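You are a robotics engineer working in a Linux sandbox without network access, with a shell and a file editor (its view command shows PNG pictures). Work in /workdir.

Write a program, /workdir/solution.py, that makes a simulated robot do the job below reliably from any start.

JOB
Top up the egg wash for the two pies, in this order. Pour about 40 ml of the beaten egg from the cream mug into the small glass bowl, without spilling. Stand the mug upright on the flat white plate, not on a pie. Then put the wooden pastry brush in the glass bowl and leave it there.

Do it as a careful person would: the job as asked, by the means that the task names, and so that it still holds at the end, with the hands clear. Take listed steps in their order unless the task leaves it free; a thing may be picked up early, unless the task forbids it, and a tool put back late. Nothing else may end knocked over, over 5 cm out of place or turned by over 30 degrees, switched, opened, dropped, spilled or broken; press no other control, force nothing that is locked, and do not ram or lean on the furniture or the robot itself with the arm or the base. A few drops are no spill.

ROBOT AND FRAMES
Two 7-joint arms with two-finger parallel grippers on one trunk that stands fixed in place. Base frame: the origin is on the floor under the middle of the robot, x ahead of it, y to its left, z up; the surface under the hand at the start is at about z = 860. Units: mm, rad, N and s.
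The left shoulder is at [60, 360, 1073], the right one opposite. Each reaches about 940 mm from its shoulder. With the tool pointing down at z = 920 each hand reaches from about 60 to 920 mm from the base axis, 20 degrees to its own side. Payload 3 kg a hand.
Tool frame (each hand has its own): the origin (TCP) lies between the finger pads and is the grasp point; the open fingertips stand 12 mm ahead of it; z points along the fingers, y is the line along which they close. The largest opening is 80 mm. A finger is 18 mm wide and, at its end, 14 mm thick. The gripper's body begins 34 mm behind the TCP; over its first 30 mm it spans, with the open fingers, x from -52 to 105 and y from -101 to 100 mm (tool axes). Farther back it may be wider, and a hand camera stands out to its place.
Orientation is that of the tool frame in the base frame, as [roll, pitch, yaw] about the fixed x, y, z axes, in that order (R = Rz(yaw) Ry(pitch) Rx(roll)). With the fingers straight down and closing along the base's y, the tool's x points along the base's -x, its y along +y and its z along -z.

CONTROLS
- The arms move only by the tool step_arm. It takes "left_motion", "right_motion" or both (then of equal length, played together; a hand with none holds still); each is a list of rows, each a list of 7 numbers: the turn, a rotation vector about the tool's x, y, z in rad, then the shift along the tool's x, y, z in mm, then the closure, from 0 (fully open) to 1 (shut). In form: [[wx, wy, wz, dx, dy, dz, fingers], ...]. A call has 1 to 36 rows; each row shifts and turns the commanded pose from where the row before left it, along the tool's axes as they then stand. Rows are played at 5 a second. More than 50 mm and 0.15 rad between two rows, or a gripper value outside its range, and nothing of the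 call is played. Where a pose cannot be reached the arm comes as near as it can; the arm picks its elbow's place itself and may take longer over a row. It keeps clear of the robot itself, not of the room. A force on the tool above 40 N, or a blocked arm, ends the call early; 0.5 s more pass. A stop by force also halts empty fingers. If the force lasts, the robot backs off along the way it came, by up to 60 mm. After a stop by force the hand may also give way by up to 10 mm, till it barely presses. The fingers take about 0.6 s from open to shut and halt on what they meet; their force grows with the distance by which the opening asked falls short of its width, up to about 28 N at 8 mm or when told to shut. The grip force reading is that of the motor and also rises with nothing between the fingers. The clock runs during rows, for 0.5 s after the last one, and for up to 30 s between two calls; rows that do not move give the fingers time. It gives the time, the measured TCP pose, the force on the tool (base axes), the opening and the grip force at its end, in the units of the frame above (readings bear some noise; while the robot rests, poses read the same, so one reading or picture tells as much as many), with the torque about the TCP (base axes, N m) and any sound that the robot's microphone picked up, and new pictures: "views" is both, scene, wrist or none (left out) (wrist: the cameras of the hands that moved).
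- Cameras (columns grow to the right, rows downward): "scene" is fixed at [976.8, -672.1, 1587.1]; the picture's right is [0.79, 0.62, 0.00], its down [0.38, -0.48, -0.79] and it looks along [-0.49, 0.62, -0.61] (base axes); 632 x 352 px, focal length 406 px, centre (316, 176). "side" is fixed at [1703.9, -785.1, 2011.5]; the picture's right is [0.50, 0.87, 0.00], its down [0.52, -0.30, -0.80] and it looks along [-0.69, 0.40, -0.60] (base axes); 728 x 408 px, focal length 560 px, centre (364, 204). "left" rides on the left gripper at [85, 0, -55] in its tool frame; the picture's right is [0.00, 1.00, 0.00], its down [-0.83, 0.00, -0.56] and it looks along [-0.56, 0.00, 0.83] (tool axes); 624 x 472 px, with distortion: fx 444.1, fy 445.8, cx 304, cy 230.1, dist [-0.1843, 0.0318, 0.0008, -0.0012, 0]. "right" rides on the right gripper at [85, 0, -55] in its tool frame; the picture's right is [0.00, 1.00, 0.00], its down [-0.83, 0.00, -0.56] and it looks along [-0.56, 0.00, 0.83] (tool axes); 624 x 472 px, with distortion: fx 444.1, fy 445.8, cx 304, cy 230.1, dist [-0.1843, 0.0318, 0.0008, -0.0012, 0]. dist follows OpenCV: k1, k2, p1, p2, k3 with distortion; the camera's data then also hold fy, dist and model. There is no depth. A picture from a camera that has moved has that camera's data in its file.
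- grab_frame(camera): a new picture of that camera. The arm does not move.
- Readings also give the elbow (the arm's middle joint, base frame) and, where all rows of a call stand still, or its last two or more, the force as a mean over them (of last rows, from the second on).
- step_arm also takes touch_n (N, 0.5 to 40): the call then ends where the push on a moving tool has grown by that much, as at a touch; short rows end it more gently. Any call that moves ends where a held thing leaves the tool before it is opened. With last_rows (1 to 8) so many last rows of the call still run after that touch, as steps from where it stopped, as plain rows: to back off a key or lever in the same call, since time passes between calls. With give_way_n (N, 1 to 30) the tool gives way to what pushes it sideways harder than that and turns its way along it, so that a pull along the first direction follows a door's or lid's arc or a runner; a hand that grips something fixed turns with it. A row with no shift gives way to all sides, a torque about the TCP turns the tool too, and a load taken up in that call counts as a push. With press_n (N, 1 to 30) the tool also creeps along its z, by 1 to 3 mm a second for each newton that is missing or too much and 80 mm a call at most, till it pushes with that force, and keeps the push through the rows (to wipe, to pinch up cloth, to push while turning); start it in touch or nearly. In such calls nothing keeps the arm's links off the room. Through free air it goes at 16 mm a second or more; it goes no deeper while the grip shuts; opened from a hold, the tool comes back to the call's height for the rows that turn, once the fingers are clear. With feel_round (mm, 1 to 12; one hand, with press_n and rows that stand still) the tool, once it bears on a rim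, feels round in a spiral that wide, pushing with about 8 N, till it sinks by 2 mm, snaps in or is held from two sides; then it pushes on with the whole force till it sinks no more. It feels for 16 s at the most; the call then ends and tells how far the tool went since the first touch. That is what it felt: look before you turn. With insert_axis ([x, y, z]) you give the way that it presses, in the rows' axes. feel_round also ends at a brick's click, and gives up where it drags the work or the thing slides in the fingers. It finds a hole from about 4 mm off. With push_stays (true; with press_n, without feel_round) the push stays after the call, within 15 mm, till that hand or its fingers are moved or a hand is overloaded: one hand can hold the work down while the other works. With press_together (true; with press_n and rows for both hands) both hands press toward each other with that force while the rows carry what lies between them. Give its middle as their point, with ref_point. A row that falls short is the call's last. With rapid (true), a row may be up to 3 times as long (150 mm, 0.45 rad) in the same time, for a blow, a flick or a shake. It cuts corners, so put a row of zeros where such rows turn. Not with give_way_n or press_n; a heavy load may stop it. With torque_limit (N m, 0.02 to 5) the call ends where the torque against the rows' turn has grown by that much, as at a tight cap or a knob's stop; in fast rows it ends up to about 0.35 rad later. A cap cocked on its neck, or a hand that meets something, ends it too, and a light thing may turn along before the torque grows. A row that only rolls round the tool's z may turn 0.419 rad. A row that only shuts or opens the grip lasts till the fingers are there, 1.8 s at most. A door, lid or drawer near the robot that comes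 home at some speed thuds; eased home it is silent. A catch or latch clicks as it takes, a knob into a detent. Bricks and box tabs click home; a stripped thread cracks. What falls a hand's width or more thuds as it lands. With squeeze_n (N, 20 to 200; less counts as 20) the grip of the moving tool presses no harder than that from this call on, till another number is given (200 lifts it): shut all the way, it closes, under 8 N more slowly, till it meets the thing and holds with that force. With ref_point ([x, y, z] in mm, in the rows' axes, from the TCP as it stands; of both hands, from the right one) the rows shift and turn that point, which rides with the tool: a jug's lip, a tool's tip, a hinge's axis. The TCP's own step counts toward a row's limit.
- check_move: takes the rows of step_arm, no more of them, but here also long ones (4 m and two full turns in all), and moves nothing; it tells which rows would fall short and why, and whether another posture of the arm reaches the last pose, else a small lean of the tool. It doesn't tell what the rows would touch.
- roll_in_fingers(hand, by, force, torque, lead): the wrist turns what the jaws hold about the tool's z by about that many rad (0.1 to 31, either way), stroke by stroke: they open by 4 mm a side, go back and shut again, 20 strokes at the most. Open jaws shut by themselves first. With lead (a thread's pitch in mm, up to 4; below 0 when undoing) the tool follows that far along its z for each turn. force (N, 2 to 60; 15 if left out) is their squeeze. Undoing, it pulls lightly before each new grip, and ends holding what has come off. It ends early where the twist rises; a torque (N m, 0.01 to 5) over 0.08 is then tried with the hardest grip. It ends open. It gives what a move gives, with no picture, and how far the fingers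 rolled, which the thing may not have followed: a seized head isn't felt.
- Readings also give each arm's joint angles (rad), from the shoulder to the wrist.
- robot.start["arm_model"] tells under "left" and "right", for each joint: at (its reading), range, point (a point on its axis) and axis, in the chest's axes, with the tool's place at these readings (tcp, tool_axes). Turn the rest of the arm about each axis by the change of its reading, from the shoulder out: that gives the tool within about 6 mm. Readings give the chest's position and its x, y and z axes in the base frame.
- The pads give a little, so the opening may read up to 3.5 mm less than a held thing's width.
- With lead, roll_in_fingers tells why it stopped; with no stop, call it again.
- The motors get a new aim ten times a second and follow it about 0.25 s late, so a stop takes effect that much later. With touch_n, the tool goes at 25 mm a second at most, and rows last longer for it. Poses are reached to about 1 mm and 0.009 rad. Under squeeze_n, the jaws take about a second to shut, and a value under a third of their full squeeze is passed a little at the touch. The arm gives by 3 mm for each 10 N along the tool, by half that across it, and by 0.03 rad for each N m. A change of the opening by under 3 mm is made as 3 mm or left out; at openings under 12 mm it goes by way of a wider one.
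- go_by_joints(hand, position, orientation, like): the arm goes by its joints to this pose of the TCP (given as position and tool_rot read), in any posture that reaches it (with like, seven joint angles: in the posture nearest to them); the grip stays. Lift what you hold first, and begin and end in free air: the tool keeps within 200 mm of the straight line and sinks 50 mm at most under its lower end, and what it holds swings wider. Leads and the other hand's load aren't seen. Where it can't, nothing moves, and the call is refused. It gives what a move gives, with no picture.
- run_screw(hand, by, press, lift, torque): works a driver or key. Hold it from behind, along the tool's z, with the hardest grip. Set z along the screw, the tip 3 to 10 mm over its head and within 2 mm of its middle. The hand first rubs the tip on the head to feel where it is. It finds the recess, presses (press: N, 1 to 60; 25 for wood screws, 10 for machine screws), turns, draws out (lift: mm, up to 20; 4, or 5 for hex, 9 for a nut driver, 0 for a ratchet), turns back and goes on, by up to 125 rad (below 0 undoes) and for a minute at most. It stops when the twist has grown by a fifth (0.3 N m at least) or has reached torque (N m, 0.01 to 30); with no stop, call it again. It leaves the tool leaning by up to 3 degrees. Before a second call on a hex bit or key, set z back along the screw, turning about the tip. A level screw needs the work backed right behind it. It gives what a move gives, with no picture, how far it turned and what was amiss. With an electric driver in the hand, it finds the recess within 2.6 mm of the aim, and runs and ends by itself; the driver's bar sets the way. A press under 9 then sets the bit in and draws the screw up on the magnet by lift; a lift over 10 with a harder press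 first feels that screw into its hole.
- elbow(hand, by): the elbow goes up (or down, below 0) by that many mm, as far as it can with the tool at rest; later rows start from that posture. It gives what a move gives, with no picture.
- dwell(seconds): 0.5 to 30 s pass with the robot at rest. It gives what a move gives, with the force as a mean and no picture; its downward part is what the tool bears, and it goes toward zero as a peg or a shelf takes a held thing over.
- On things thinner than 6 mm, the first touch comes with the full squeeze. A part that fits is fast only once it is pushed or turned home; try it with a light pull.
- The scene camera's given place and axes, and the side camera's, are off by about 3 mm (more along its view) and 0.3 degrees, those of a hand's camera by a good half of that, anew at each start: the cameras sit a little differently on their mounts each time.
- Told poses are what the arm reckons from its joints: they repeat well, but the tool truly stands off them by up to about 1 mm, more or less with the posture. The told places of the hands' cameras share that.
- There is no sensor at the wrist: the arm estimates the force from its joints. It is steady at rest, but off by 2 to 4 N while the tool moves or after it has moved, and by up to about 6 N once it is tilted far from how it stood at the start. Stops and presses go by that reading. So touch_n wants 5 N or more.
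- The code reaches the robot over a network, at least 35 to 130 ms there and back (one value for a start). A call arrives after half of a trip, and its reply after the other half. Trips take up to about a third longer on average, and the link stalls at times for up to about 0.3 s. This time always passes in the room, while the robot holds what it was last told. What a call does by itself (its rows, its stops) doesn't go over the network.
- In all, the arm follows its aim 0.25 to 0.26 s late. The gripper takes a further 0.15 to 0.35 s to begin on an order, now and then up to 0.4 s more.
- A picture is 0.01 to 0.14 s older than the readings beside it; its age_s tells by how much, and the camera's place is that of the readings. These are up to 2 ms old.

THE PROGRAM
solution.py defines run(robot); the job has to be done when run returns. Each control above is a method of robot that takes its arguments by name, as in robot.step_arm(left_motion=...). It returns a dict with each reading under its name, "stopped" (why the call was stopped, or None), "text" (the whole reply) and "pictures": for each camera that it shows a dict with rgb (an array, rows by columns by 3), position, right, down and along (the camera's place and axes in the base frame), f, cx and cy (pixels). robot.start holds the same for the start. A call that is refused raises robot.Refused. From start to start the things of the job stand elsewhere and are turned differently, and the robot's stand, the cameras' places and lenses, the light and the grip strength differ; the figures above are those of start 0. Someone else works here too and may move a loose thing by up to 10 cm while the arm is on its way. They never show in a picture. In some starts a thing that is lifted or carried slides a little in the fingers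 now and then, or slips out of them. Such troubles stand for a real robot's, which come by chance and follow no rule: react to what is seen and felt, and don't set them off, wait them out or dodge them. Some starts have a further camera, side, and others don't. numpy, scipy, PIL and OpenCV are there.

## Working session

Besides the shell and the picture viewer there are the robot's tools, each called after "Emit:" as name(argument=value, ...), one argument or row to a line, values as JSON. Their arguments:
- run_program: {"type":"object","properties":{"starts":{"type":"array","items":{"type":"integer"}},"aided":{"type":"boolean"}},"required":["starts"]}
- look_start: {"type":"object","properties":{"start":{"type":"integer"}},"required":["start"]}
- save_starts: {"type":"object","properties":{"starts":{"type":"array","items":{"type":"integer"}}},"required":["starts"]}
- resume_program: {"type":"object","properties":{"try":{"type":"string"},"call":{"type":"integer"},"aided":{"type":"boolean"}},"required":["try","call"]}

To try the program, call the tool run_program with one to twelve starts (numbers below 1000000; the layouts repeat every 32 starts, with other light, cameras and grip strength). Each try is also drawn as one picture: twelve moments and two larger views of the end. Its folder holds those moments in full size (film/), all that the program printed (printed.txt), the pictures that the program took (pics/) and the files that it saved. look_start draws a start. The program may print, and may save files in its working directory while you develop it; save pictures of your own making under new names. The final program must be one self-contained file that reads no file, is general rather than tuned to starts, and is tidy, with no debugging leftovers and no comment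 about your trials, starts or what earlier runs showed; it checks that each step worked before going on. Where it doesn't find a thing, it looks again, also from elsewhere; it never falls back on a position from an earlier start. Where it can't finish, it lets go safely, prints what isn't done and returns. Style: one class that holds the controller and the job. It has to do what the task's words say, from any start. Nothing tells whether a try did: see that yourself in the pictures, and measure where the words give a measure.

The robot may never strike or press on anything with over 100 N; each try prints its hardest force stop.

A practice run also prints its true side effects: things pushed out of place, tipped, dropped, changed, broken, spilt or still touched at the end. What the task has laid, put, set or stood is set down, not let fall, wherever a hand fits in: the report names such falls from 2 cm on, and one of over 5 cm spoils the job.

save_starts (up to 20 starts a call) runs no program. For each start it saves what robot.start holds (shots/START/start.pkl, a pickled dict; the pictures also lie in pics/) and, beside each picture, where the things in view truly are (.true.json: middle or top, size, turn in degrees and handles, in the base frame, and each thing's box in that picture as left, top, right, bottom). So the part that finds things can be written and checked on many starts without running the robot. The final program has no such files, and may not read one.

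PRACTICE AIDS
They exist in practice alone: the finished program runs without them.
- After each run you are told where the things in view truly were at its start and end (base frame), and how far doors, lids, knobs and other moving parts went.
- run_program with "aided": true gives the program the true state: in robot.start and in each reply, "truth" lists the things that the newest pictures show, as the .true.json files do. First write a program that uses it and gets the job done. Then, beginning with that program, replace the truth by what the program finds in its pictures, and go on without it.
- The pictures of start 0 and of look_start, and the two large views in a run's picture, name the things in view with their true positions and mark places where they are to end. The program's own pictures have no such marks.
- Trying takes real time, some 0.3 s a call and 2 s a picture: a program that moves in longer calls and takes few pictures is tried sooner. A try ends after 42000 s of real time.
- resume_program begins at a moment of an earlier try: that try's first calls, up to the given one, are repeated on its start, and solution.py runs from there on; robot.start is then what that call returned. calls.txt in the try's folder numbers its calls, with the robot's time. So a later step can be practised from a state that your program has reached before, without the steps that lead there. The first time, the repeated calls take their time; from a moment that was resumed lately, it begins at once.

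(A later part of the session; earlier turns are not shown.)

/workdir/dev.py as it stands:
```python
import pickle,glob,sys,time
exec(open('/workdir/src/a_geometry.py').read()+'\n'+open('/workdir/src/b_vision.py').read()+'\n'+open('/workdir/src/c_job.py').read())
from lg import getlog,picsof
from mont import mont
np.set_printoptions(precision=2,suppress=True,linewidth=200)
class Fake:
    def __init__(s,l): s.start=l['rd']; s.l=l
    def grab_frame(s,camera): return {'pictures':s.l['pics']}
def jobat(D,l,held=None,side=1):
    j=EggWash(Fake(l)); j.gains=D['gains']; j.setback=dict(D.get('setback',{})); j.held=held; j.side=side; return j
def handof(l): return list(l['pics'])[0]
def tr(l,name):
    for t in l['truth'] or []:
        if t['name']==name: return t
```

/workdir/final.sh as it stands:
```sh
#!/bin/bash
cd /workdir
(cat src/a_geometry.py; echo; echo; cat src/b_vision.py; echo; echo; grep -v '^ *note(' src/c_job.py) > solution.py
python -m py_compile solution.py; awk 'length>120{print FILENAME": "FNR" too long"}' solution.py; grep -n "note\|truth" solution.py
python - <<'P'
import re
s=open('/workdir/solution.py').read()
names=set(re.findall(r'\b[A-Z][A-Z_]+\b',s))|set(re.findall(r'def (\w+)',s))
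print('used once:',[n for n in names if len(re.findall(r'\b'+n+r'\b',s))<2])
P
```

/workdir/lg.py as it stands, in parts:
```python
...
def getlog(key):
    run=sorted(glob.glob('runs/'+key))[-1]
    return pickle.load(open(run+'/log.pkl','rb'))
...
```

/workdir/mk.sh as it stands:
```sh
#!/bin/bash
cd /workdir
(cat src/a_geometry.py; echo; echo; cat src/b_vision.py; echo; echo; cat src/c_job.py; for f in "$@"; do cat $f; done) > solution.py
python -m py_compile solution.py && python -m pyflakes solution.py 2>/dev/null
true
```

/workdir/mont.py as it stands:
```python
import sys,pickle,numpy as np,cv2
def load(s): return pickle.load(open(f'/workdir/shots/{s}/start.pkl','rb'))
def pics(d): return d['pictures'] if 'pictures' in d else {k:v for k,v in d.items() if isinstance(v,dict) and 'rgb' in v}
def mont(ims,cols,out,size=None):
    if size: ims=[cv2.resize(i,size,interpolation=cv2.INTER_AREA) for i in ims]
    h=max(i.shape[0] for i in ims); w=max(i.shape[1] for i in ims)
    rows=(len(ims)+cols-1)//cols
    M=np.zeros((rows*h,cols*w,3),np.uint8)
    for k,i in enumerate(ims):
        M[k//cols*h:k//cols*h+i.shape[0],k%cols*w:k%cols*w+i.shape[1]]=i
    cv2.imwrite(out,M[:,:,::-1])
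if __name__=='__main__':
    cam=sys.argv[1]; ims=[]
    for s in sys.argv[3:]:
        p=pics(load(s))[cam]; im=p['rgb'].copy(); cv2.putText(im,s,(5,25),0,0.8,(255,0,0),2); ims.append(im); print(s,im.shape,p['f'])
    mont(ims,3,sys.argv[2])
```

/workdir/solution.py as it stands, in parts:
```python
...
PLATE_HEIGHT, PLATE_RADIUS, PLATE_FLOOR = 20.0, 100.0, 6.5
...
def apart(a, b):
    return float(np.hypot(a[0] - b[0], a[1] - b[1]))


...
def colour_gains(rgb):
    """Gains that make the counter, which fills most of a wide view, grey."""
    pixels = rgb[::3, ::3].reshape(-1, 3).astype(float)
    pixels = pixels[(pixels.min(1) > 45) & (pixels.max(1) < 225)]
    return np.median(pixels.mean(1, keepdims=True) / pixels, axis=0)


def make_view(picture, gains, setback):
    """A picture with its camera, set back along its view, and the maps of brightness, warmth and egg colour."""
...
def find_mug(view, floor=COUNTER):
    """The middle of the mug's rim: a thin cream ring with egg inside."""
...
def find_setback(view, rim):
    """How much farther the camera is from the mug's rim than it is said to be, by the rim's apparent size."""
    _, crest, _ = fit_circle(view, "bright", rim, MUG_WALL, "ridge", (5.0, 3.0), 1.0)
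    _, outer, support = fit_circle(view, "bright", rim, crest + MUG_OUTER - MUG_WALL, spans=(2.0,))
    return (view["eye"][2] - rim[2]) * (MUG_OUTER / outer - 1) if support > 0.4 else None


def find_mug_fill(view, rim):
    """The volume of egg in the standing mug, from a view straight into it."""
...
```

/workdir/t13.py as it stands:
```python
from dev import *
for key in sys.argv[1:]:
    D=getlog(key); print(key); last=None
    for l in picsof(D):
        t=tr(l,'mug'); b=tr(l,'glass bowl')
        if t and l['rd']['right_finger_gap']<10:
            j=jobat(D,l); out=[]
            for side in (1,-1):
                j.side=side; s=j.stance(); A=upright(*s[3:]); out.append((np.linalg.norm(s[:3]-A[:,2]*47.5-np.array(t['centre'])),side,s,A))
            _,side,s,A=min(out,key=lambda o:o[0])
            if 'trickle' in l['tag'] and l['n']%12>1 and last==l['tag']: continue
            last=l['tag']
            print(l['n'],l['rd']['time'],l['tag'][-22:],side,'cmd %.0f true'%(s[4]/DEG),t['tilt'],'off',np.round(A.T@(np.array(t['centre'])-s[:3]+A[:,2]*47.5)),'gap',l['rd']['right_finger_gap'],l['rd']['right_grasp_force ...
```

Emit:
run_program(
  starts=[1001,2034,3067,4100,5133,6166,7199,8232,9265,10298,11331,12364],
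)

```text
start 1001: the program ran to its end; ended at 132 s after 109 calls; force stops 0; side effects: none; picture: runs/031_start1001/film.png
truly, at the start (base frame, mm): mug middle [379.0, -300.0, 907.0], turned -126.0 degrees; glass bowl middle [471.0, 117.0, 887.0], turned 90.0 degrees; side plate middle [808.0, -71.0, 870.0], turned -106.0 degrees; pastry brush middle [371.0, 1.0, 869.0], turned -87.0 degrees; meat pie middle [547.0, -292.0, 881.0], turned 90.0 degrees; rolling pin middle [659.0, 230.0, 881.0], turned -15.0 degrees; fork middle [491.0, 209.0, 866.0], turned -38.0 degrees; flour bag middle [627.0, -521.0, 946.0], turned 134.0 degrees; meat pie middle [548.0, -72.0, 881.0], turned 90.0 degrees; frying pan middle [721.0, 545.0, 903.0], turned 70.0 degrees
truly, at the end (base frame, mm): mug middle [815.0, -57.0, 914.0], turned 85.0 degrees; glass bowl middle [471.0, 117.0, 887.0], turned 90.0 degrees; side plate middle [808.0, -71.0, 870.0], turned -106.0 degrees; pastry brush middle [471.0, 165.0, 919.0], turned -90.0 degrees; flour bag middle [627.0, -521.0, 946.0], turned 134.0 degrees; meat pie middle [547.0, -292.0, 881.0], turned 90.0 degrees; dough ball middle [588.0, -633.0, 884.0]
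Poured 40 ml.
All done.

start 2034: the program ran to its end; ended at 125 s after 113 calls; force stops 0; side effects: none; picture: runs/031_start2034/film.png
truly, at the start (base frame, mm): mug middle [372.0, -235.0, 907.0], turned 173.0 degrees; glass bowl middle [471.0, 117.0, 887.0], turned 90.0 degrees; side plate middle [910.0, -13.0, 870.0], turned -174.0 degrees; pastry brush middle [371.0, 1.0, 869.0], turned -87.0 degrees; fork middle [491.0, 209.0, 866.0], turned -38.0 degrees; rolling pin middle [659.0, 230.0, 881.0], turned -15.0 degrees; meat pie middle [547.0, -292.0, 881.0], turned 90.0 degrees; flour bag middle [627.0, -521.0, 946.0], turned 134.0 degrees; meat pie middle [548.0, -72.0, 881.0], turned 90.0 degrees; frying pan middle [721.0, 545.0, 903.0], turned 70.0 degrees
truly, at the end (base frame, mm): mug middle [910.0, -24.0, 914.0], turned -63.0 degrees; glass bowl middle [471.0, 117.0, 887.0], turned 90.0 degrees; side plate middle [910.0, -13.0, 870.0], turned -174.0 degrees; pastry brush middle [471.0, 165.0, 919.0], turned -91.0 degrees; flour bag middle [627.0, -521.0, 946.0], turned 134.0 degrees; meat pie middle [547.0, -292.0, 881.0], turned 90.0 degrees; dough ball middle [588.0, -633.0, 884.0]
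Poured 38 ml.
All done.

start 3067: the program ran to its end; ended at 130 s after 127 calls; force stops 0; side effects: none; picture: runs/031_start3067/film.png
truly, at the start (base frame, mm): mug middle [311.0, -229.0, 907.0], turned 94.0 degrees; glass bowl middle [421.0, 67.0, 887.0], turned 90.0 degrees; side plate middle [764.0, -261.0, 870.0], turned 157.0 degrees; pastry brush middle [321.0, -49.0, 869.0], turned -87.0 degrees; meat pie middle [497.0, -342.0, 881.0], turned 90.0 degrees; meat pie middle [498.0, -122.0, 881.0], turned 90.0 degrees; rolling pin middle [609.0, 180.0, 881.0], turned -15.0 degrees; fork middle [441.0, 159.0, 866.0], turned -38.0 degrees; flour bag middle [577.0, -571.0, 946.0], turned 134.0 degrees; frying pan middle [671.0, 495.0, 903.0], turned 70.0 degrees
truly, at the end (base frame, mm): mug middle [775.0, -272.0, 914.0], turned -79.0 degrees; glass bowl middle [421.0, 67.0, 887.0], turned 90.0 degrees; side plate middle [764.0, -261.0, 870.0], turned 157.0 degrees; pastry brush middle [421.0, 115.0, 919.0], turned -90.0 degrees; meat pie middle [497.0, -342.0, 881.0], turned 90.0 degrees; flour bag middle [577.0, -571.0, 946.0], turned 134.0 degrees; frying pan middle [671.0, 495.0, 903.0], turned 70.0 degrees
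Poured 40 ml.
All done.

start 4100: the program ran to its end; ended at 119 s after 106 calls; force stops 0; side effects: none; picture: runs/031_start4100/film.png
truly, at the start (base frame, mm): mug middle [330.0, -238.0, 907.0], turned 156.0 degrees; glass bowl middle [421.0, 117.0, 887.0], turned 90.0 degrees; side plate middle [805.0, -195.0, 870.0], turned 133.0 degrees; pastry brush middle [321.0, 1.0, 869.0], turned -87.0 degrees; rolling pin middle [609.0, 230.0, 881.0], turned -15.0 degrees; meat pie middle [497.0, -292.0, 881.0], turned 90.0 degrees; flour bag middle [577.0, -521.0, 946.0], turned 134.0 degrees; fork middle [441.0, 209.0, 866.0], turned -38.0 degrees; frying pan middle [671.0, 545.0, 903.0], turned 70.0 degrees; meat pie middle [498.0, -72.0, 881.0], turned 90.0 degrees; hob power key middle [814.0, 492.0, 866.0], slid to -0.0 (shut 0.0, open 2.0)
truly, at the end (base frame, mm): mug middle [812.0, -206.0, 914.0], turned -72.0 degrees; glass bowl middle [421.0, 117.0, 887.0], turned 90.0 degrees; side plate middle [805.0, -195.0, 870.0], turned 133.0 degrees; pastry brush middle [421.0, 166.0, 920.0], turned -90.0 degrees; flour bag middle [577.0, -521.0, 946.0], turned 134.0 degrees; meat pie middle [497.0, -292.0, 881.0], turned 90.0 degrees; dough ball middle [538.0, -633.0, 884.0]; frying pan middle [671.0, 545.0, 903.0], turned 70.0 degrees; fork middle [441.0, 209.0, 866.0], turned -38.0 degrees
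truly, parts that move: hob power key slides from 0 (shut) to 2 (open) mm: -0 at the start, -0 to -0 on the way, -0 at the end
Poured 39 ml.
All done.

start 5133: the program ran to its end; ended at 121 s after 106 calls; force stops 0; side effects: none; picture: runs/031_start5133/film.png
truly, at the start (base frame, mm): mug middle [377.0, -314.0, 907.0], turned 144.0 degrees; glass bowl middle [471.0, 117.0, 887.0], turned 90.0 degrees; side plate middle [830.0, -150.0, 870.0], turned -7.0 degrees; pastry brush middle [371.0, 1.0, 869.0], turned -87.0 degrees; meat pie middle [547.0, -292.0, 881.0], turned 90.0 degrees; meat pie middle [548.0, -72.0, 881.0], turned 90.0 degrees; flour bag middle [627.0, -521.0, 946.0], turned 134.0 degrees; fork middle [491.0, 209.0, 866.0], turned -38.0 degrees; rolling pin middle [659.0, 230.0, 881.0], turned -15.0 degrees
truly, at the end (base frame, mm): mug middle [836.0, -163.0, 914.0], turned -71.0 degrees; glass bowl middle [471.0, 117.0, 887.0], turned 90.0 degrees; side plate middle [830.0, -150.0, 870.0], turned -7.0 degrees; pastry brush middle [472.0, 165.0, 919.0], turned -91.0 degrees; flour bag middle [627.0, -521.0, 946.0], turned 134.0 degrees; meat pie middle [547.0, -292.0, 881.0], turned 90.0 degrees; dough ball middle [588.0, -633.0, 884.0]
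Poured 41 ml.
All done.

start 6166: the program ran to its end; ended at 126 s after 106 calls; force stops 0; side effects: none; picture: runs/031_start6166/film.png
truly, at the start (base frame, mm): mug middle [329.0, -279.0, 907.0], turned 164.0 degrees; glass bowl middle [421.0, 117.0, 887.0], turned 90.0 degrees; side plate middle [798.0, -97.0, 870.0], turned 18.0 degrees; pastry brush middle [321.0, 1.0, 869.0], turned -87.0 degrees; meat pie middle [497.0, -292.0, 881.0], turned 90.0 degrees; meat pie middle [498.0, -72.0, 881.0], turned 90.0 degrees; rolling pin middle [609.0, 230.0, 881.0], turned -15.0 degrees; fork middle [441.0, 209.0, 866.0], turned -38.0 degrees; flour bag middle [577.0, -521.0, 946.0], turned 134.0 degrees; frying pan middle [671.0, 545.0, 903.0], turned 70.0 degrees
truly, at the end (base frame, mm): mug middle [804.0, -110.0, 914.0], turned -66.0 degrees; glass bowl middle [421.0, 117.0, 887.0], turned 90.0 degrees; side plate middle [798.0, -97.0, 870.0], turned 18.0 degrees; pastry brush middle [422.0, 165.0, 919.0], turned -90.0 degrees; flour bag middle [577.0, -521.0, 946.0], turned 134.0 degrees; meat pie middle [497.0, -292.0, 881.0], turned 90.0 degrees; dough ball middle [538.0, -633.0, 884.0]; frying pan middle [671.0, 545.0, 903.0], turned 70.0 degrees; fork middle [441.0, 209.0, 866.0], turned -38.0 degrees
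Poured 40 ml.
All done.

start 7199: the program ran to its end; ended at 121 s after 105 calls; force stops 0; side effects: none; picture: runs/031_start7199/film.png
truly, at the start (base frame, mm): mug middle [324.0, -215.0, 907.0], turned -118.0 degrees; glass bowl middle [421.0, 117.0, 887.0], turned 90.0 degrees; side plate middle [711.0, 26.0, 870.0], turned 84.0 degrees; pastry brush middle [321.0, 1.0, 869.0], turned -87.0 degrees; rolling pin middle [609.0, 230.0, 881.0], turned -15.0 degrees; fork middle [441.0, 209.0, 866.0], turned -38.0 degrees; meat pie middle [497.0, -292.0, 881.0], turned 90.0 degrees; flour bag middle [577.0, -521.0, 946.0], turned 134.0 degrees; meat pie middle [498.0, -72.0, 881.0], turned 90.0 degrees; frying pan middle [671.0, 545.0, 903.0], turned 70.0 degrees
truly, at the end (base frame, mm): mug middle [708.0, 42.0, 914.0], turned 108.0 degrees; glass bowl middle [421.0, 117.0, 887.0], turned 90.0 degrees; side plate middle [711.0, 26.0, 870.0], turned 84.0 degrees; pastry brush middle [422.0, 165.0, 919.0], turned -90.0 degrees; flour bag middle [577.0, -521.0, 946.0], turned 134.0 degrees; meat pie middle [497.0, -292.0, 881.0], turned 90.0 degrees; dough ball middle [538.0, -633.0, 884.0]; frying pan middle [671.0, 545.0, 903.0], turned 70.0 degrees; fork middle [441.0, 209.0, 866.0], turned -38.0 degrees
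Poured 39 ml.
All done.

start 8232: the program ran to its end; ended at 291 s after 277 calls; force stops 0; side effects: mug tipped; something was spilt; picture: runs/031_start8232/film.png
truly, at the start (base frame, mm): mug middle [326.0, -320.0, 907.0], turned -33.0 degrees; glass bowl middle [421.0, 117.0, 887.0], turned 90.0 degrees; side plate middle [823.0, -209.0, 870.0], turned -17.0 degrees; pastry brush middle [321.0, 1.0, 869.0], turned -87.0 degrees; rolling pin middle [609.0, 230.0, 881.0], turned -15.0 degrees; fork middle [441.0, 209.0, 866.0], turned -38.0 degrees; meat pie middle [498.0, -72.0, 881.0], turned 90.0 degrees; meat pie middle [497.0, -292.0, 881.0], turned 90.0 degrees; flour bag middle [577.0, -521.0, 946.0], turned 134.0 degrees
truly, at the end (base frame, mm): mug middle [353.0, -343.0, 905.0], turned -30.0 degrees; glass bowl middle [421.0, 117.0, 887.0], turned 90.0 degrees; side plate middle [823.0, -209.0, 870.0], turned -17.0 degrees; pastry brush middle [321.0, 1.0, 869.0], turned -87.0 degrees; flour bag middle [577.0, -521.0, 946.0], turned 134.0 degrees; meat pie middle [497.0, -292.0, 881.0], turned 90.0 degrees; dough ball middle [538.0, -633.0, 884.0]; frying pan middle [671.0, 545.0, 903.0], turned 70.0 degrees; fork middle [441.0, 209.0, 866.0], turned -38.0 degrees
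Trouble with pouring 40 ml of egg into the bowl: the mug slipped out of the fingers.
Trouble with pouring 40 ml of egg into the bowl: the mug is nowhere in sight.
Trouble with pouring 40 ml of egg into the bowl: the mug is nowhere in sight.
Trouble with pouring 40 ml of egg into the bowl: the mug is nowhere in sight.
Trouble with pouring 40 ml of egg into the bowl: the mug is nowhere in sight.
Trouble with pouring 40 ml of egg into the bowl: the mug is nowhere in sight.
Trouble with pouring 40 ml of egg into the bowl: the mug is nowhere in sight.
Trouble with pouring 40 ml of egg into the bowl: the mug is nowhere in sight.
Not done: pouring 40 ml of egg into the bowl; standing the mug on the plate; putting the brush in the bowl.

start 9265: the program ran to its end; ended at 123 s after 120 calls; force stops 0; side effects: none; picture: runs/031_start9265/film.png
truly, at the start (base frame, mm): mug middle [271.0, -208.0, 907.0], turned 178.0 degrees; glass bowl middle [371.0, 117.0, 887.0], turned 90.0 degrees; side plate middle [764.0, -22.0, 870.0], turned -38.0 degrees; pastry brush middle [271.0, 1.0, 869.0], turned -87.0 degrees; rolling pin middle [559.0, 230.0, 881.0], turned -15.0 degrees; frying pan middle [621.0, 545.0, 903.0], turned 70.0 degrees; meat pie middle [447.0, -292.0, 881.0], turned 90.0 degrees; flour bag middle [527.0, -521.0, 946.0], turned 134.0 degrees; hob power key middle [764.0, 492.0, 866.0], slid to -0.0 (shut 0.0, open 2.0); fork middle [391.0, 209.0, 866.0], turned -38.0 degrees; hob minus key middle [764.0, 532.0, 866.0], slid to -0.0 (shut 0.0, open 2.0); meat pie middle [448.0, -72.0, 881.0], turned 90.0 degrees; hob plus key middle [764.0, 572.0, 866.0], slid to -0.0 (shut 0.0, open 2.0)
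truly, at the end (base frame, mm): mug middle [774.0, -31.0, 914.0], turned -58.0 degrees; glass bowl middle [371.0, 117.0, 887.0], turned 90.0 degrees; side plate middle [764.0, -22.0, 870.0], turned -38.0 degrees; pastry brush middle [371.0, 165.0, 919.0], turned -90.0 degrees; flour bag middle [527.0, -521.0, 946.0], turned 134.0 degrees; meat pie middle [447.0, -292.0, 881.0], turned 90.0 degrees; frying pan middle [621.0, 545.0, 903.0], turned 70.0 degrees; dough ball middle [488.0, -633.0, 884.0]; fork middle [391.0, 209.0, 866.0], turned -38.0 degrees
truly, parts that move: hob power key slides from 0 (shut) to 2 (open) mm: -0 at the start, -0 to -0 on the way, -0 at the end; hob minus key slides from 0 (shut) to 2 (open) mm: -0 at the start, -0 to -0 on the way, -0 at the end; hob plus key slides from 0 (shut) to 2 (open) mm: -0 at the start, -0 to -0 on the way, -0 at the end
Poured 40 ml.
All done.

start 10298: the program ran to its end; ended at 126 s after 109 calls; force stops 0; side effects: none; picture: runs/031_start10298/film.png
truly, at the start (base frame, mm): mug middle [321.0, -264.0, 907.0], turned -109.0 degrees; glass bowl middle [421.0, 67.0, 887.0], turned 90.0 degrees; side plate middle [785.0, -171.0, 870.0], turned 81.0 degrees; pastry brush middle [321.0, -49.0, 869.0], turned -87.0 degrees; flour bag middle [577.0, -571.0, 946.0], turned 134.0 degrees; meat pie middle [497.0, -342.0, 881.0], turned 90.0 degrees; rolling pin middle [609.0, 180.0, 881.0], turned -15.0 degrees; fork middle [441.0, 159.0, 866.0], turned -38.0 degrees; meat pie middle [498.0, -122.0, 881.0], turned 90.0 degrees; dough ball middle [538.0, -683.0, 884.0]; pastry trimmings middle [662.0, -656.0, 876.0]; frying pan middle [671.0, 495.0, 903.0], turned 70.0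 degrees
truly, at the end (base frame, mm): mug middle [781.0, -158.0, 914.0], turned 103.0 degrees; glass bowl middle [421.0, 67.0, 887.0], turned 90.0 degrees; side plate middle [785.0, -171.0, 870.0], turned 81.0 degrees; pastry brush middle [422.0, 115.0, 919.0], turned -90.0 degrees; meat pie middle [497.0, -342.0, 881.0], turned 90.0 degrees; flour bag middle [577.0, -571.0, 946.0], turned 134.0 degrees; frying pan middle [671.0, 495.0, 903.0], turned 70.0 degrees
Poured 36 ml.
All done.

start 11331: the program ran to its end; ended at 128 s after 109 calls; force stops 0; side effects: none; picture: runs/031_start11331/film.png
truly, at the start (base frame, mm): mug middle [278.0, -158.0, 907.0], turned -116.0 degrees; glass bowl middle [371.0, 167.0, 887.0], turned 90.0 degrees; side plate middle [720.0, 46.0, 870.0], turned 82.0 degrees; pastry brush middle [271.0, 51.0, 869.0], turned -87.0 degrees; rolling pin middle [559.0, 280.0, 881.0], turned -15.0 degrees; fork middle [391.0, 259.0, 866.0], turned -38.0 degrees; meat pie middle [447.0, -242.0, 881.0], turned 90.0 degrees; frying pan middle [621.0, 595.0, 903.0], turned 70.0 degrees; meat pie middle [448.0, -22.0, 881.0], turned 90.0 degrees; flour bag middle [527.0, -471.0, 946.0], turned 134.0 degrees; hob power key middle [764.0, 542.0, 866.0], slid to -0.0 (shut 0.0, open 2.0); hob minus key middle [764.0, 582.0, 866.0], slid to -0.0 (shut 0.0, open 2.0)
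truly, at the end (base frame, mm): mug middle [715.0, 62.0, 914.0], turned 109.0 degrees; glass bowl middle [371.0, 167.0, 887.0], turned 90.0 degrees; side plate middle [720.0, 46.0, 870.0], turned 82.0 degrees; pastry brush middle [371.0, 216.0, 919.0], turned -90.0 degrees; flour bag middle [527.0, -471.0, 946.0], turned 134.0 degrees; meat pie middle [447.0, -242.0, 881.0], turned 90.0 degrees; dough ball middle [488.0, -583.0, 884.0]; fork middle [391.0, 259.0, 866.0], turned -38.0 degrees; frying pan middle [621.0, 595.0, 903.0], turned 70.0 degrees; rolling pin middle [559.0, 280.0, 881.0], turned -15.0 degrees; pastry trimmings middle [612.0, -556.0, 876.0]
truly, parts that move: hob power key slides from 0 (shut) to 2 (open) mm: -0 at the start, -0 to -0 on the way, -0 at the end; hob minus key slides from 0 (shut) to 2 (open) mm: -0 at the start, -0 to -0 on the way, -0 at the end
Poured 41 ml.
All done.

start 12364: the program ran to its end; ended at 131 s after 109 calls; force stops 0; side effects: none; picture: runs/031_start12364/film.png
truly, at the start (base frame, mm): mug middle [339.0, -182.0, 907.0], turned -96.0 degrees; glass bowl middle [421.0, 117.0, 887.0], turned 90.0 degrees; side plate middle [878.0, -92.0, 870.0], turned 24.0 degrees; pastry brush middle [321.0, 1.0, 869.0], turned -87.0 degrees; rolling pin middle [609.0, 230.0, 881.0], turned -15.0 degrees; fork middle [441.0, 209.0, 866.0], turned -38.0 degrees; meat pie middle [497.0, -292.0, 881.0], turned 90.0 degrees; flour bag middle [577.0, -521.0, 946.0], turned 134.0 degrees; meat pie middle [498.0, -72.0, 881.0], turned 90.0 degrees; frying pan middle [671.0, 545.0, 903.0], turned 70.0 degrees
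truly, at the end (base frame, mm): mug middle [878.0, -78.0, 914.0], turned 107.0 degrees; glass bowl middle [421.0, 117.0, 887.0], turned 90.0 degrees; side plate middle [878.0, -92.0, 870.0], turned 24.0 degrees; pastry brush middle [421.0, 165.0, 919.0], turned -90.0 degrees; flour bag middle [577.0, -521.0, 946.0], turned 134.0 degrees; meat pie middle [497.0, -292.0, 881.0], turned 90.0 degrees; dough ball middle [538.0, -633.0, 884.0]; frying pan middle [671.0, 545.0, 903.0], turned 70.0 degrees; fork middle [441.0, 209.0, 866.0], turned -38.0 degrees
truly, parts that move: top baking unit drawer slides from 0 (shut) to 453 (open) mm: 0 at the start, 0 to 0 on the way, 0 at the end; second baking unit drawer slides from 0 (shut) to 453 (open) mm: 0 at the start, 0 to 0 on the way, 0 at the end
Poured 41 ml.
All done.
```

View /workdir/runs/031_start8232/film.png

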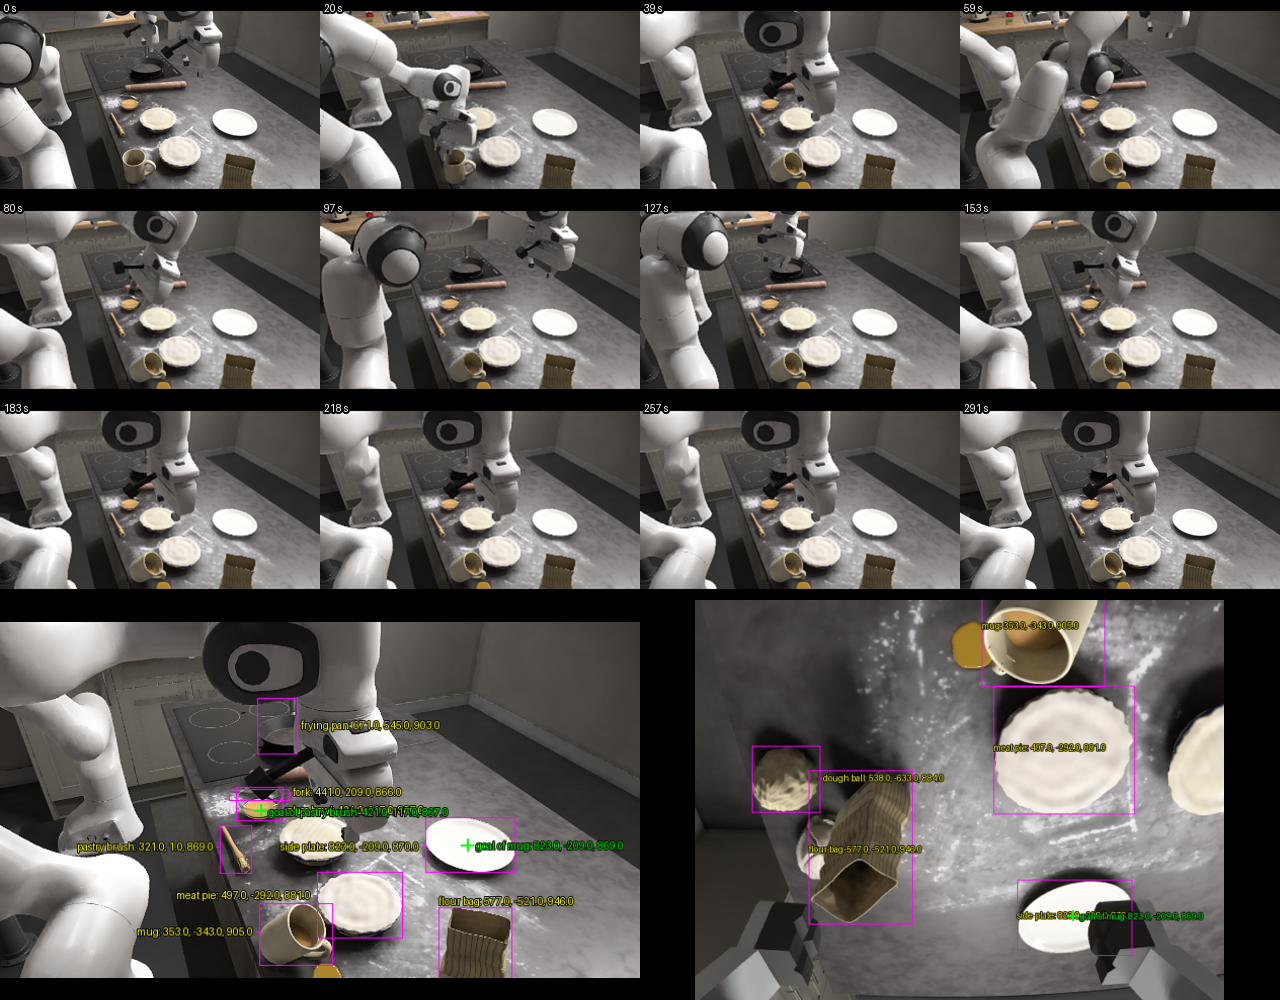

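```bash
cd /workdir && cp solution.py solution_v3.py && head -34 runs/031_start8232/calls.txt | cut -c1-220; ls runs/031_start8232/pics | head -14; ls runs/031_start8232/film
```

```text
1 2.0 s step_arm
2 2.0 s check_move
3 3.9 s step_arm
4 3.9 s grab_frame
5 7.1 s step_arm
6 7.1 s check_move
7 11.0 s step_arm
8 11.1 s grab_frame
9 11.2 s check_move
10 14.2 s step_arm
11 14.2 s grab_frame
12 16.2 s step_arm
13 16.3 s grab_frame
14 16.4 s grab_frame
15 16.4 s check_move
16 18.4 s step_arm
17 18.4 s grab_frame
18 20.3 s step_arm
19 22.5 s step_arm
20 24.2 s step_arm
21 24.3 s grab_frame
22 26.2 s step_arm
23 27.8 s step_arm
24 28.9 s step_arm
25 31.7 s step_arm
26 31.7 s check_move
27 35.2 s step_arm
28 35.3 s grab_frame
29 39.1 s step_arm
30 39.2 s check_move
31 39.2 s check_move
32 42.5 s step_arm
33 42.5 s grab_frame
34 42.6 s check_move
000_left.json
000_left.png
000_right.json
000_right.png
000_scene.json
000_scene.png
000_side.json
000_side.png
004_left.json
004_left.png
009_right.json
009_right.png
013_right.json
013_right.png
00_0s.png
01_20s.png
02_39s.png
03_59s.png
04_80s.png
05_97s.png
06_127s.png
07_153s.png
08_183s.png
09_218s.png
10_257s.png
11_291s.png
```

```bash
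cd /workdir && cat > chk.py <<'EOF'
"""independent check of unaided runs: fill of the mug before and after, end pictures"""
import sys,glob,json,os
exec(open('solution.py').read())
from PIL import Image
from mont import mont
def load(f):
    d=json.load(open(f[:-4]+'.json')); d['rgb']=np.array(Image.open(f).convert('RGB')); return d
ims=[]
for run in sorted(glob.glob('runs/'+sys.argv[1]+'_*'),key=lambda r:int(r.split('start')[1])):
    P=[load(f) for f in sorted(glob.glob(run+'/pics/*_right.png'))[1:]]
    g=colour_gains(P[0]['rgb']); sb=None; before=after=None
    for p in P[:8]:
        v=make_view(p,g,0); r=find_mug(v) if v['eye'][2]<1170 and v['axes'][2,2]<-0.99 else None
        if r is not None and apart(r,v['eye'])<10:
            sb=find_setback(v,r); v=make_view(p,g,sb); before=find_mug_fill(v,r); break
    if sb is not None:
        v=make_view(P[-1],g,sb); v['eye']=v['eye']-Z*PLATE_FLOOR; r=find_mug(v)
        if r is not None: after=find_mug_fill(v,r)
    said=[l for l in open(run+'/printed.txt') if 'Poured' in l]
    print(run[9:],'before',before and round(before,1),'after',after and round(after,1),'left the mug',before and after and round(before-after,1),said)
    im=np.array(Image.open(sorted(glob.glob(run+'/film/*.png'))[-1]).convert('RGB')); cv2.putText(im,run[14:],(5,25),0,0.9,(255,0,0),2); ims.append(im)
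mont(ims,3,'v/a.png',(632,352))
EOF
python chk.py 031
```

```text
start1001 before 98.0 after 58.8 left the mug 39.1 ['Poured 40 ml.\n']
start2034 before 99.2 after 59.1 left the mug 40.1 ['Poured 38 ml.\n']
start3067 before 83.3 after 44.9 left the mug 38.3 ['Poured 40 ml.\n']
start4100 before 115.8 after 74.4 left the mug 41.5 ['Poured 39 ml.\n']
start5133 before 114.0 after 75.0 left the mug 39.0 ['Poured 41 ml.\n']
start6166 before 112.7 after 74.2 left the mug 38.4 ['Poured 40 ml.\n']
start7199 before 108.1 after 64.5 left the mug 43.6 ['Poured 39 ml.\n']
start8232 before 101.5 after None left the mug None []
start9265 before 112.8 after 66.9 left the mug 45.9 ['Poured 40 ml.\n']
start10298 before 88.0 after 55.5 left the mug 32.5 ['Poured 36 ml.\n']
start11331 before 98.2 after 58.5 left the mug 39.6 ['Poured 41 ml.\n']
start12364 before 102.0 after 60.1 left the mug 41.9 ['Poured 41 ml.\n']
```

View /workdir/v/a.png

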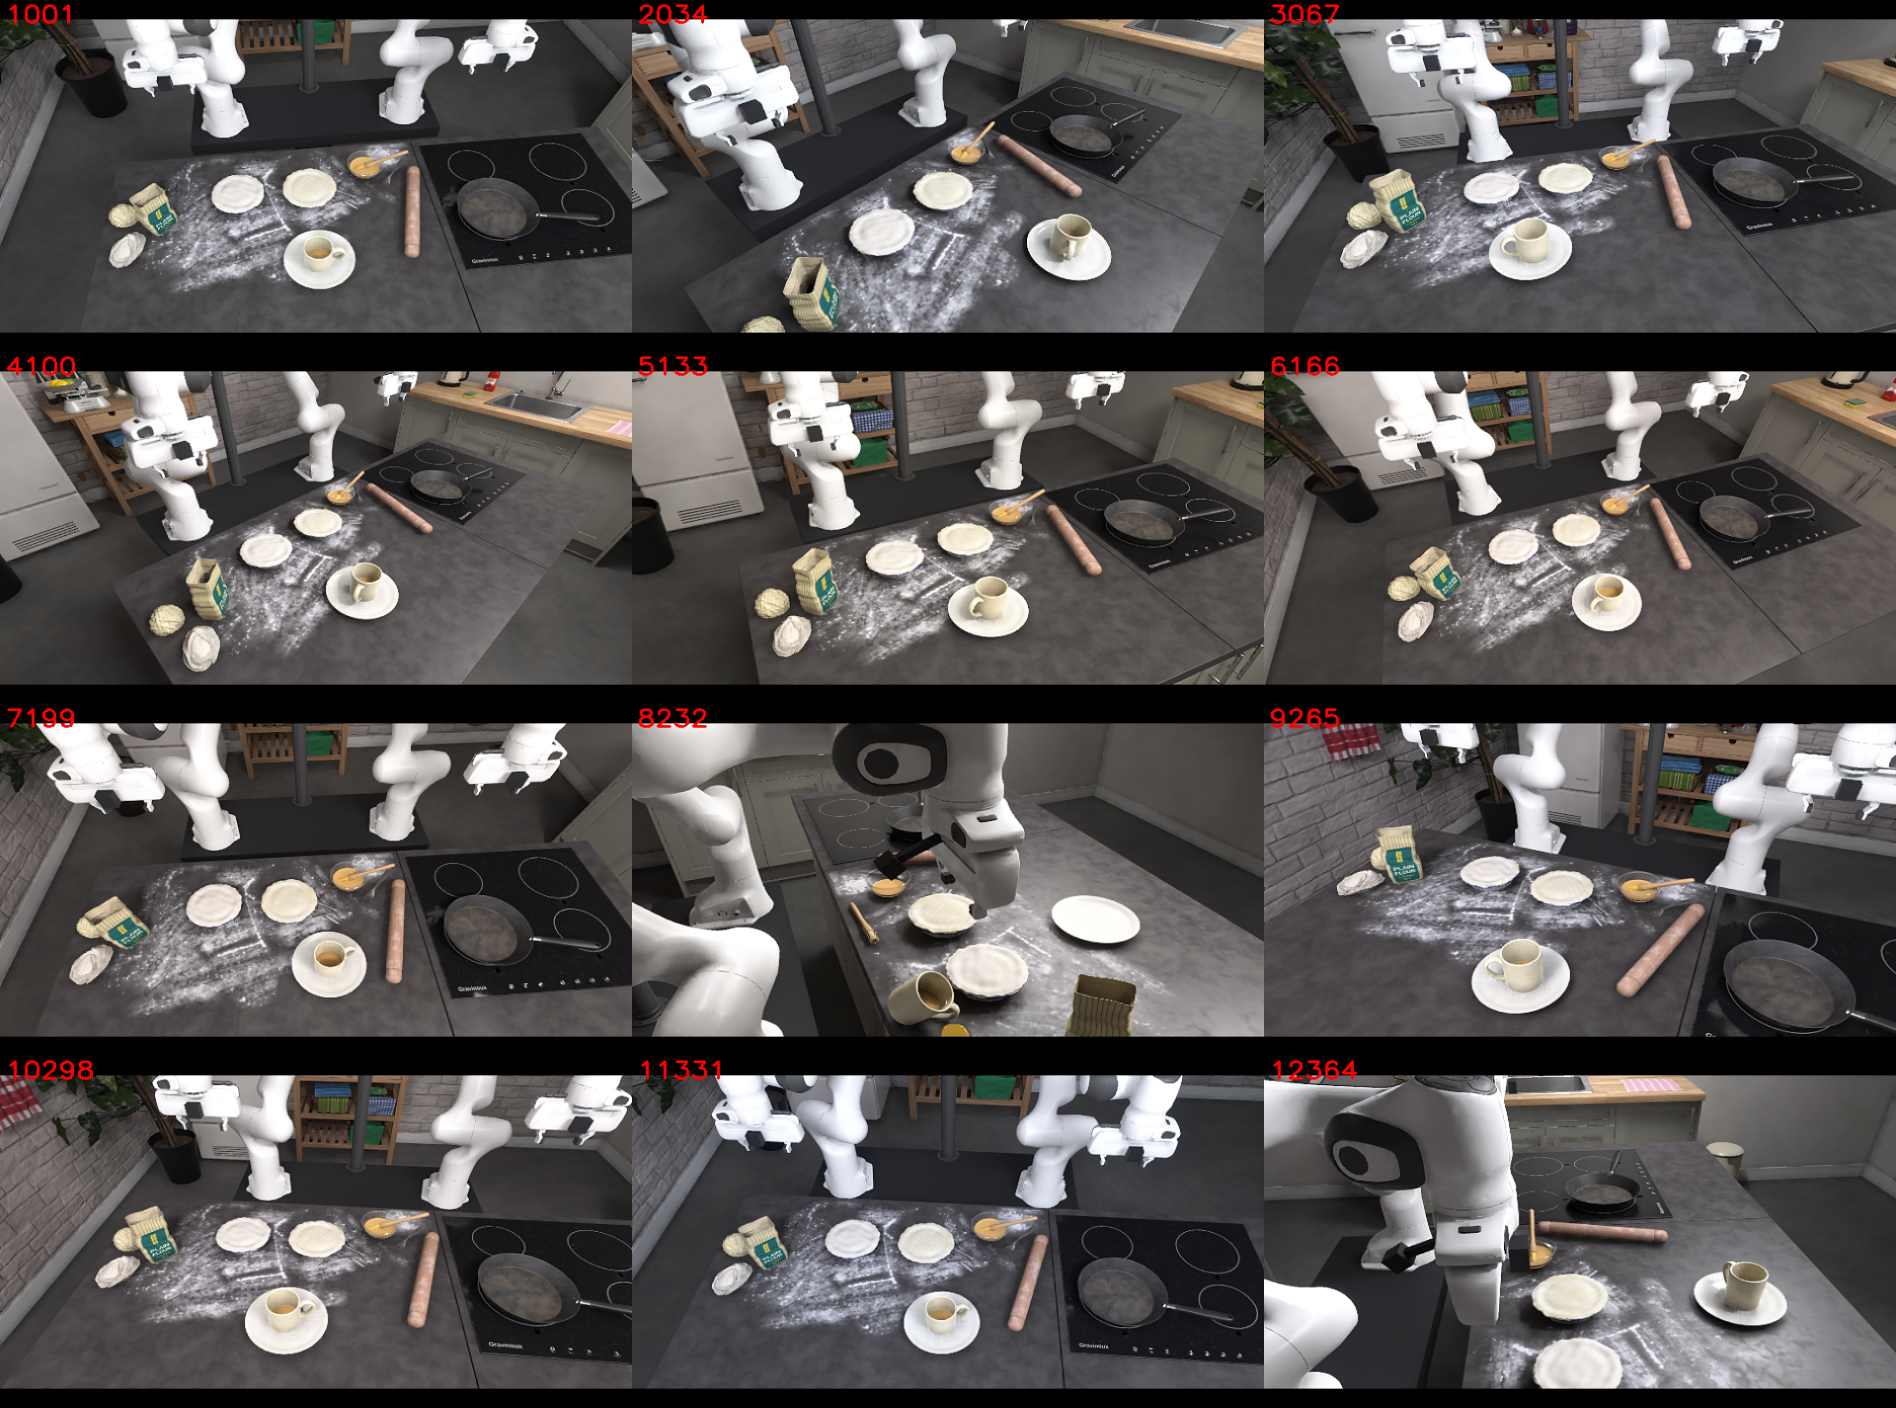

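```bash
cd /workdir && ./mk.sh dbg.py
```

```text
(no output)
```

Emit:
run_program(
  starts=[8232],
  aided=true,
)

```text
start 8232: the program ran to its end; ended at 121 s after 112 calls; force stops 0; side effects: none; picture: runs/032_start8232/film.png
truly, at the start (base frame, mm): mug middle [326.0, -320.0, 907.0], turned -33.0 degrees; glass bowl middle [421.0, 117.0, 887.0], turned 90.0 degrees; side plate middle [823.0, -209.0, 870.0], turned -17.0 degrees; pastry brush middle [321.0, 1.0, 869.0], turned -87.0 degrees; rolling pin middle [609.0, 230.0, 881.0], turned -15.0 degrees; fork middle [441.0, 209.0, 866.0], turned -38.0 degrees; meat pie middle [498.0, -72.0, 881.0], turned 90.0 degrees; meat pie middle [497.0, -292.0, 881.0], turned 90.0 degrees; flour bag middle [577.0, -521.0, 946.0], turned 134.0 degrees
truly, at the end (base frame, mm): mug middle [834.0, -194.0, 914.0], turned 94.0 degrees; glass bowl middle [421.0, 117.0, 887.0], turned 90.0 degrees; side plate middle [823.0, -209.0, 870.0], turned -17.0 degrees; pastry brush middle [421.0, 166.0, 920.0], turned -90.0 degrees; flour bag middle [577.0, -521.0, 946.0], turned 134.0 degrees; meat pie middle [497.0, -292.0, 881.0], turned 90.0 degrees; dough ball middle [538.0, -633.0, 884.0]; frying pan middle [671.0, 545.0, 903.0], turned 70.0 degrees; fork middle [441.0, 209.0, 866.0], turned -38.0 degrees
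Poured 36 ml.
All done.
```

```bash
cd /workdir && ./final.sh && cmp solution.py solution_v3.py && echo restored; python t13.py '032_start8232' | cut -c1-110 | head -14; python - <<'EOF'
from dev import *
D=getlog('032_start8232')
for l in D['log'][17:24]:
    r=l['rd']; print(l['n'],l['name'],l['tag'][-30:],r['time'],r['right_position'],r['right_finger_gap'],r['right_grasp_force'],r['right_ft_force'],r.get('stopped'))
    if l['n']==22: print(l['text'][:900])
EOF
```

```text
used once: ['INTER_LINEAR', 'MORPH_CLOSE', '__init__']
restored
032_start8232
21 23.2 pour/take_mug -1 cmd -0 true 0 off [-3. 16. -0.] gap 5.8 44.1 [421.0, 117.0]
23 25.4 ur/take_mug/check_grip -1 cmd 0 true 2 off [-3. 14. -2.] gap 5.6 44.0 [421.0, 117.0]
27 33.9 pour/home_in/look -1 cmd 15 true 12 off [ 0. 14. -3.] gap 5.6 44.0 [421.0, 117.0]
28 33.9 pour/check_grip -1 cmd 15 true 12 off [ 0. 14. -3.] gap 5.6 44.0 [421.0, 117.0]
31 38.7 pour/trickle/look -1 cmd 58 true 54 off [-0. 14. -3.] gap 5.6 44.1 [421.0, 117.0]
37 41.1 pour/trickle/look -1 cmd 60 true 57 off [-0. 14. -3.] gap 5.6 44.0 [421.0, 117.0]
49 46.0 pour/trickle/look -1 cmd 66 true 63 off [-1. 14. -3.] gap 5.6 44.2 [421.0, 117.0]
61 51.0 pour/trickle/look -1 cmd 72 true 69 off [-0. 15. -4.] gap 5.6 43.6 [421.0, 117.0]
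74 59.6 pour/home_in/look -1 cmd 20 true 17 off [ 0. 14. -3.] gap 5.6 44.1 [421.0, 117.0]
78 67.8 stand_mug/home_in/look -1 cmd 5 true 8 off [ 6. 14. -7.] gap 5.2 43.7 [421.0, 117.0]
79 67.8 stand_mug -1 cmd 5 true 8 off [ 7. 14. -8.] gap 5.2 43.7 [421.0, 117.0]
18 step_arm pour/take_mug/carry 19.4 [282.8, -281.1, 976.4] 30.8 0.1 [-0.4, -1.6, 1.0] None
19 step_arm pour/take_mug/lower/move 21.5 [283.7, -281.0, 938.4] 30.8 0.1 [-1.9, 0.3, 1.4] None
20 step_arm pour/take_mug/set_fingers 23.2 [283.7, -281.1, 938.9] 5.8 44.1 [-1.8, 0.0, 3.7] None
21 grab_frame pour/take_mug 23.2 [283.7, -281.1, 938.9] 5.8 44.1 [-1.8, 0.0, 3.7] None
22 step_arm pour/take_mug/carry 25.4 [284.0, -281.6, 1018.2] 5.6 44.0 [-1.5, -1.3, -3.6] None
time: 25.4
left_position: [350.1, 479.1, 1198.7]
left_tool_rot: [-3.138, -0.005, 3.14]
left_ft_force: [0.6, 1.2, 0.6]
left_moment: [-0.13, 0.0, -0.02]
left_finger_gap: 80.0
left_grasp_force: 0.1
left_joint angles: [0.106, -0.838, -0.335, 2.423, -0.244, 1.534, -0.115]
left_elbow: [-118.8, 406.0, 1342.1]
right_position: [284.0, -281.6, 1018.2]
right_tool_rot: [3.135, -0.609, -2.314]
right_ft_force: [-1.5, -1.3, -3.6]
right_moment: [0.33, -0.01, 0.02]
right_finger_gap: 5.6
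right_grasp_force: 44.0
right_joint angles: [0.319, -0.543, 0.169, 2.712, -0.124, 1.538, -0.344]
right_elbow: [-32.9, -375.9, 1385.9]
right joints allow a turn about the tool's z of: [3.491, -4.538]
chest position: [0.2, 0.1, 1073.2]
chest axes: [[1.0, 0.0, -0.0001], [0.0, 1.0, 0.0], [0.0001, 0.0, 1.0]]
23 grab_frame pour/take_mug/check_grip 25.4 [284.0, -281.6, 1018.2] 5.6 44.0 [-1.5, -1.3, -3.6] None
24 check_move ring_heading/can_carry/reaches 25.4 [284.0, -281.6, 1018.2] 5.6 44.0 [-1.5, -1.3, -3.6] None
```

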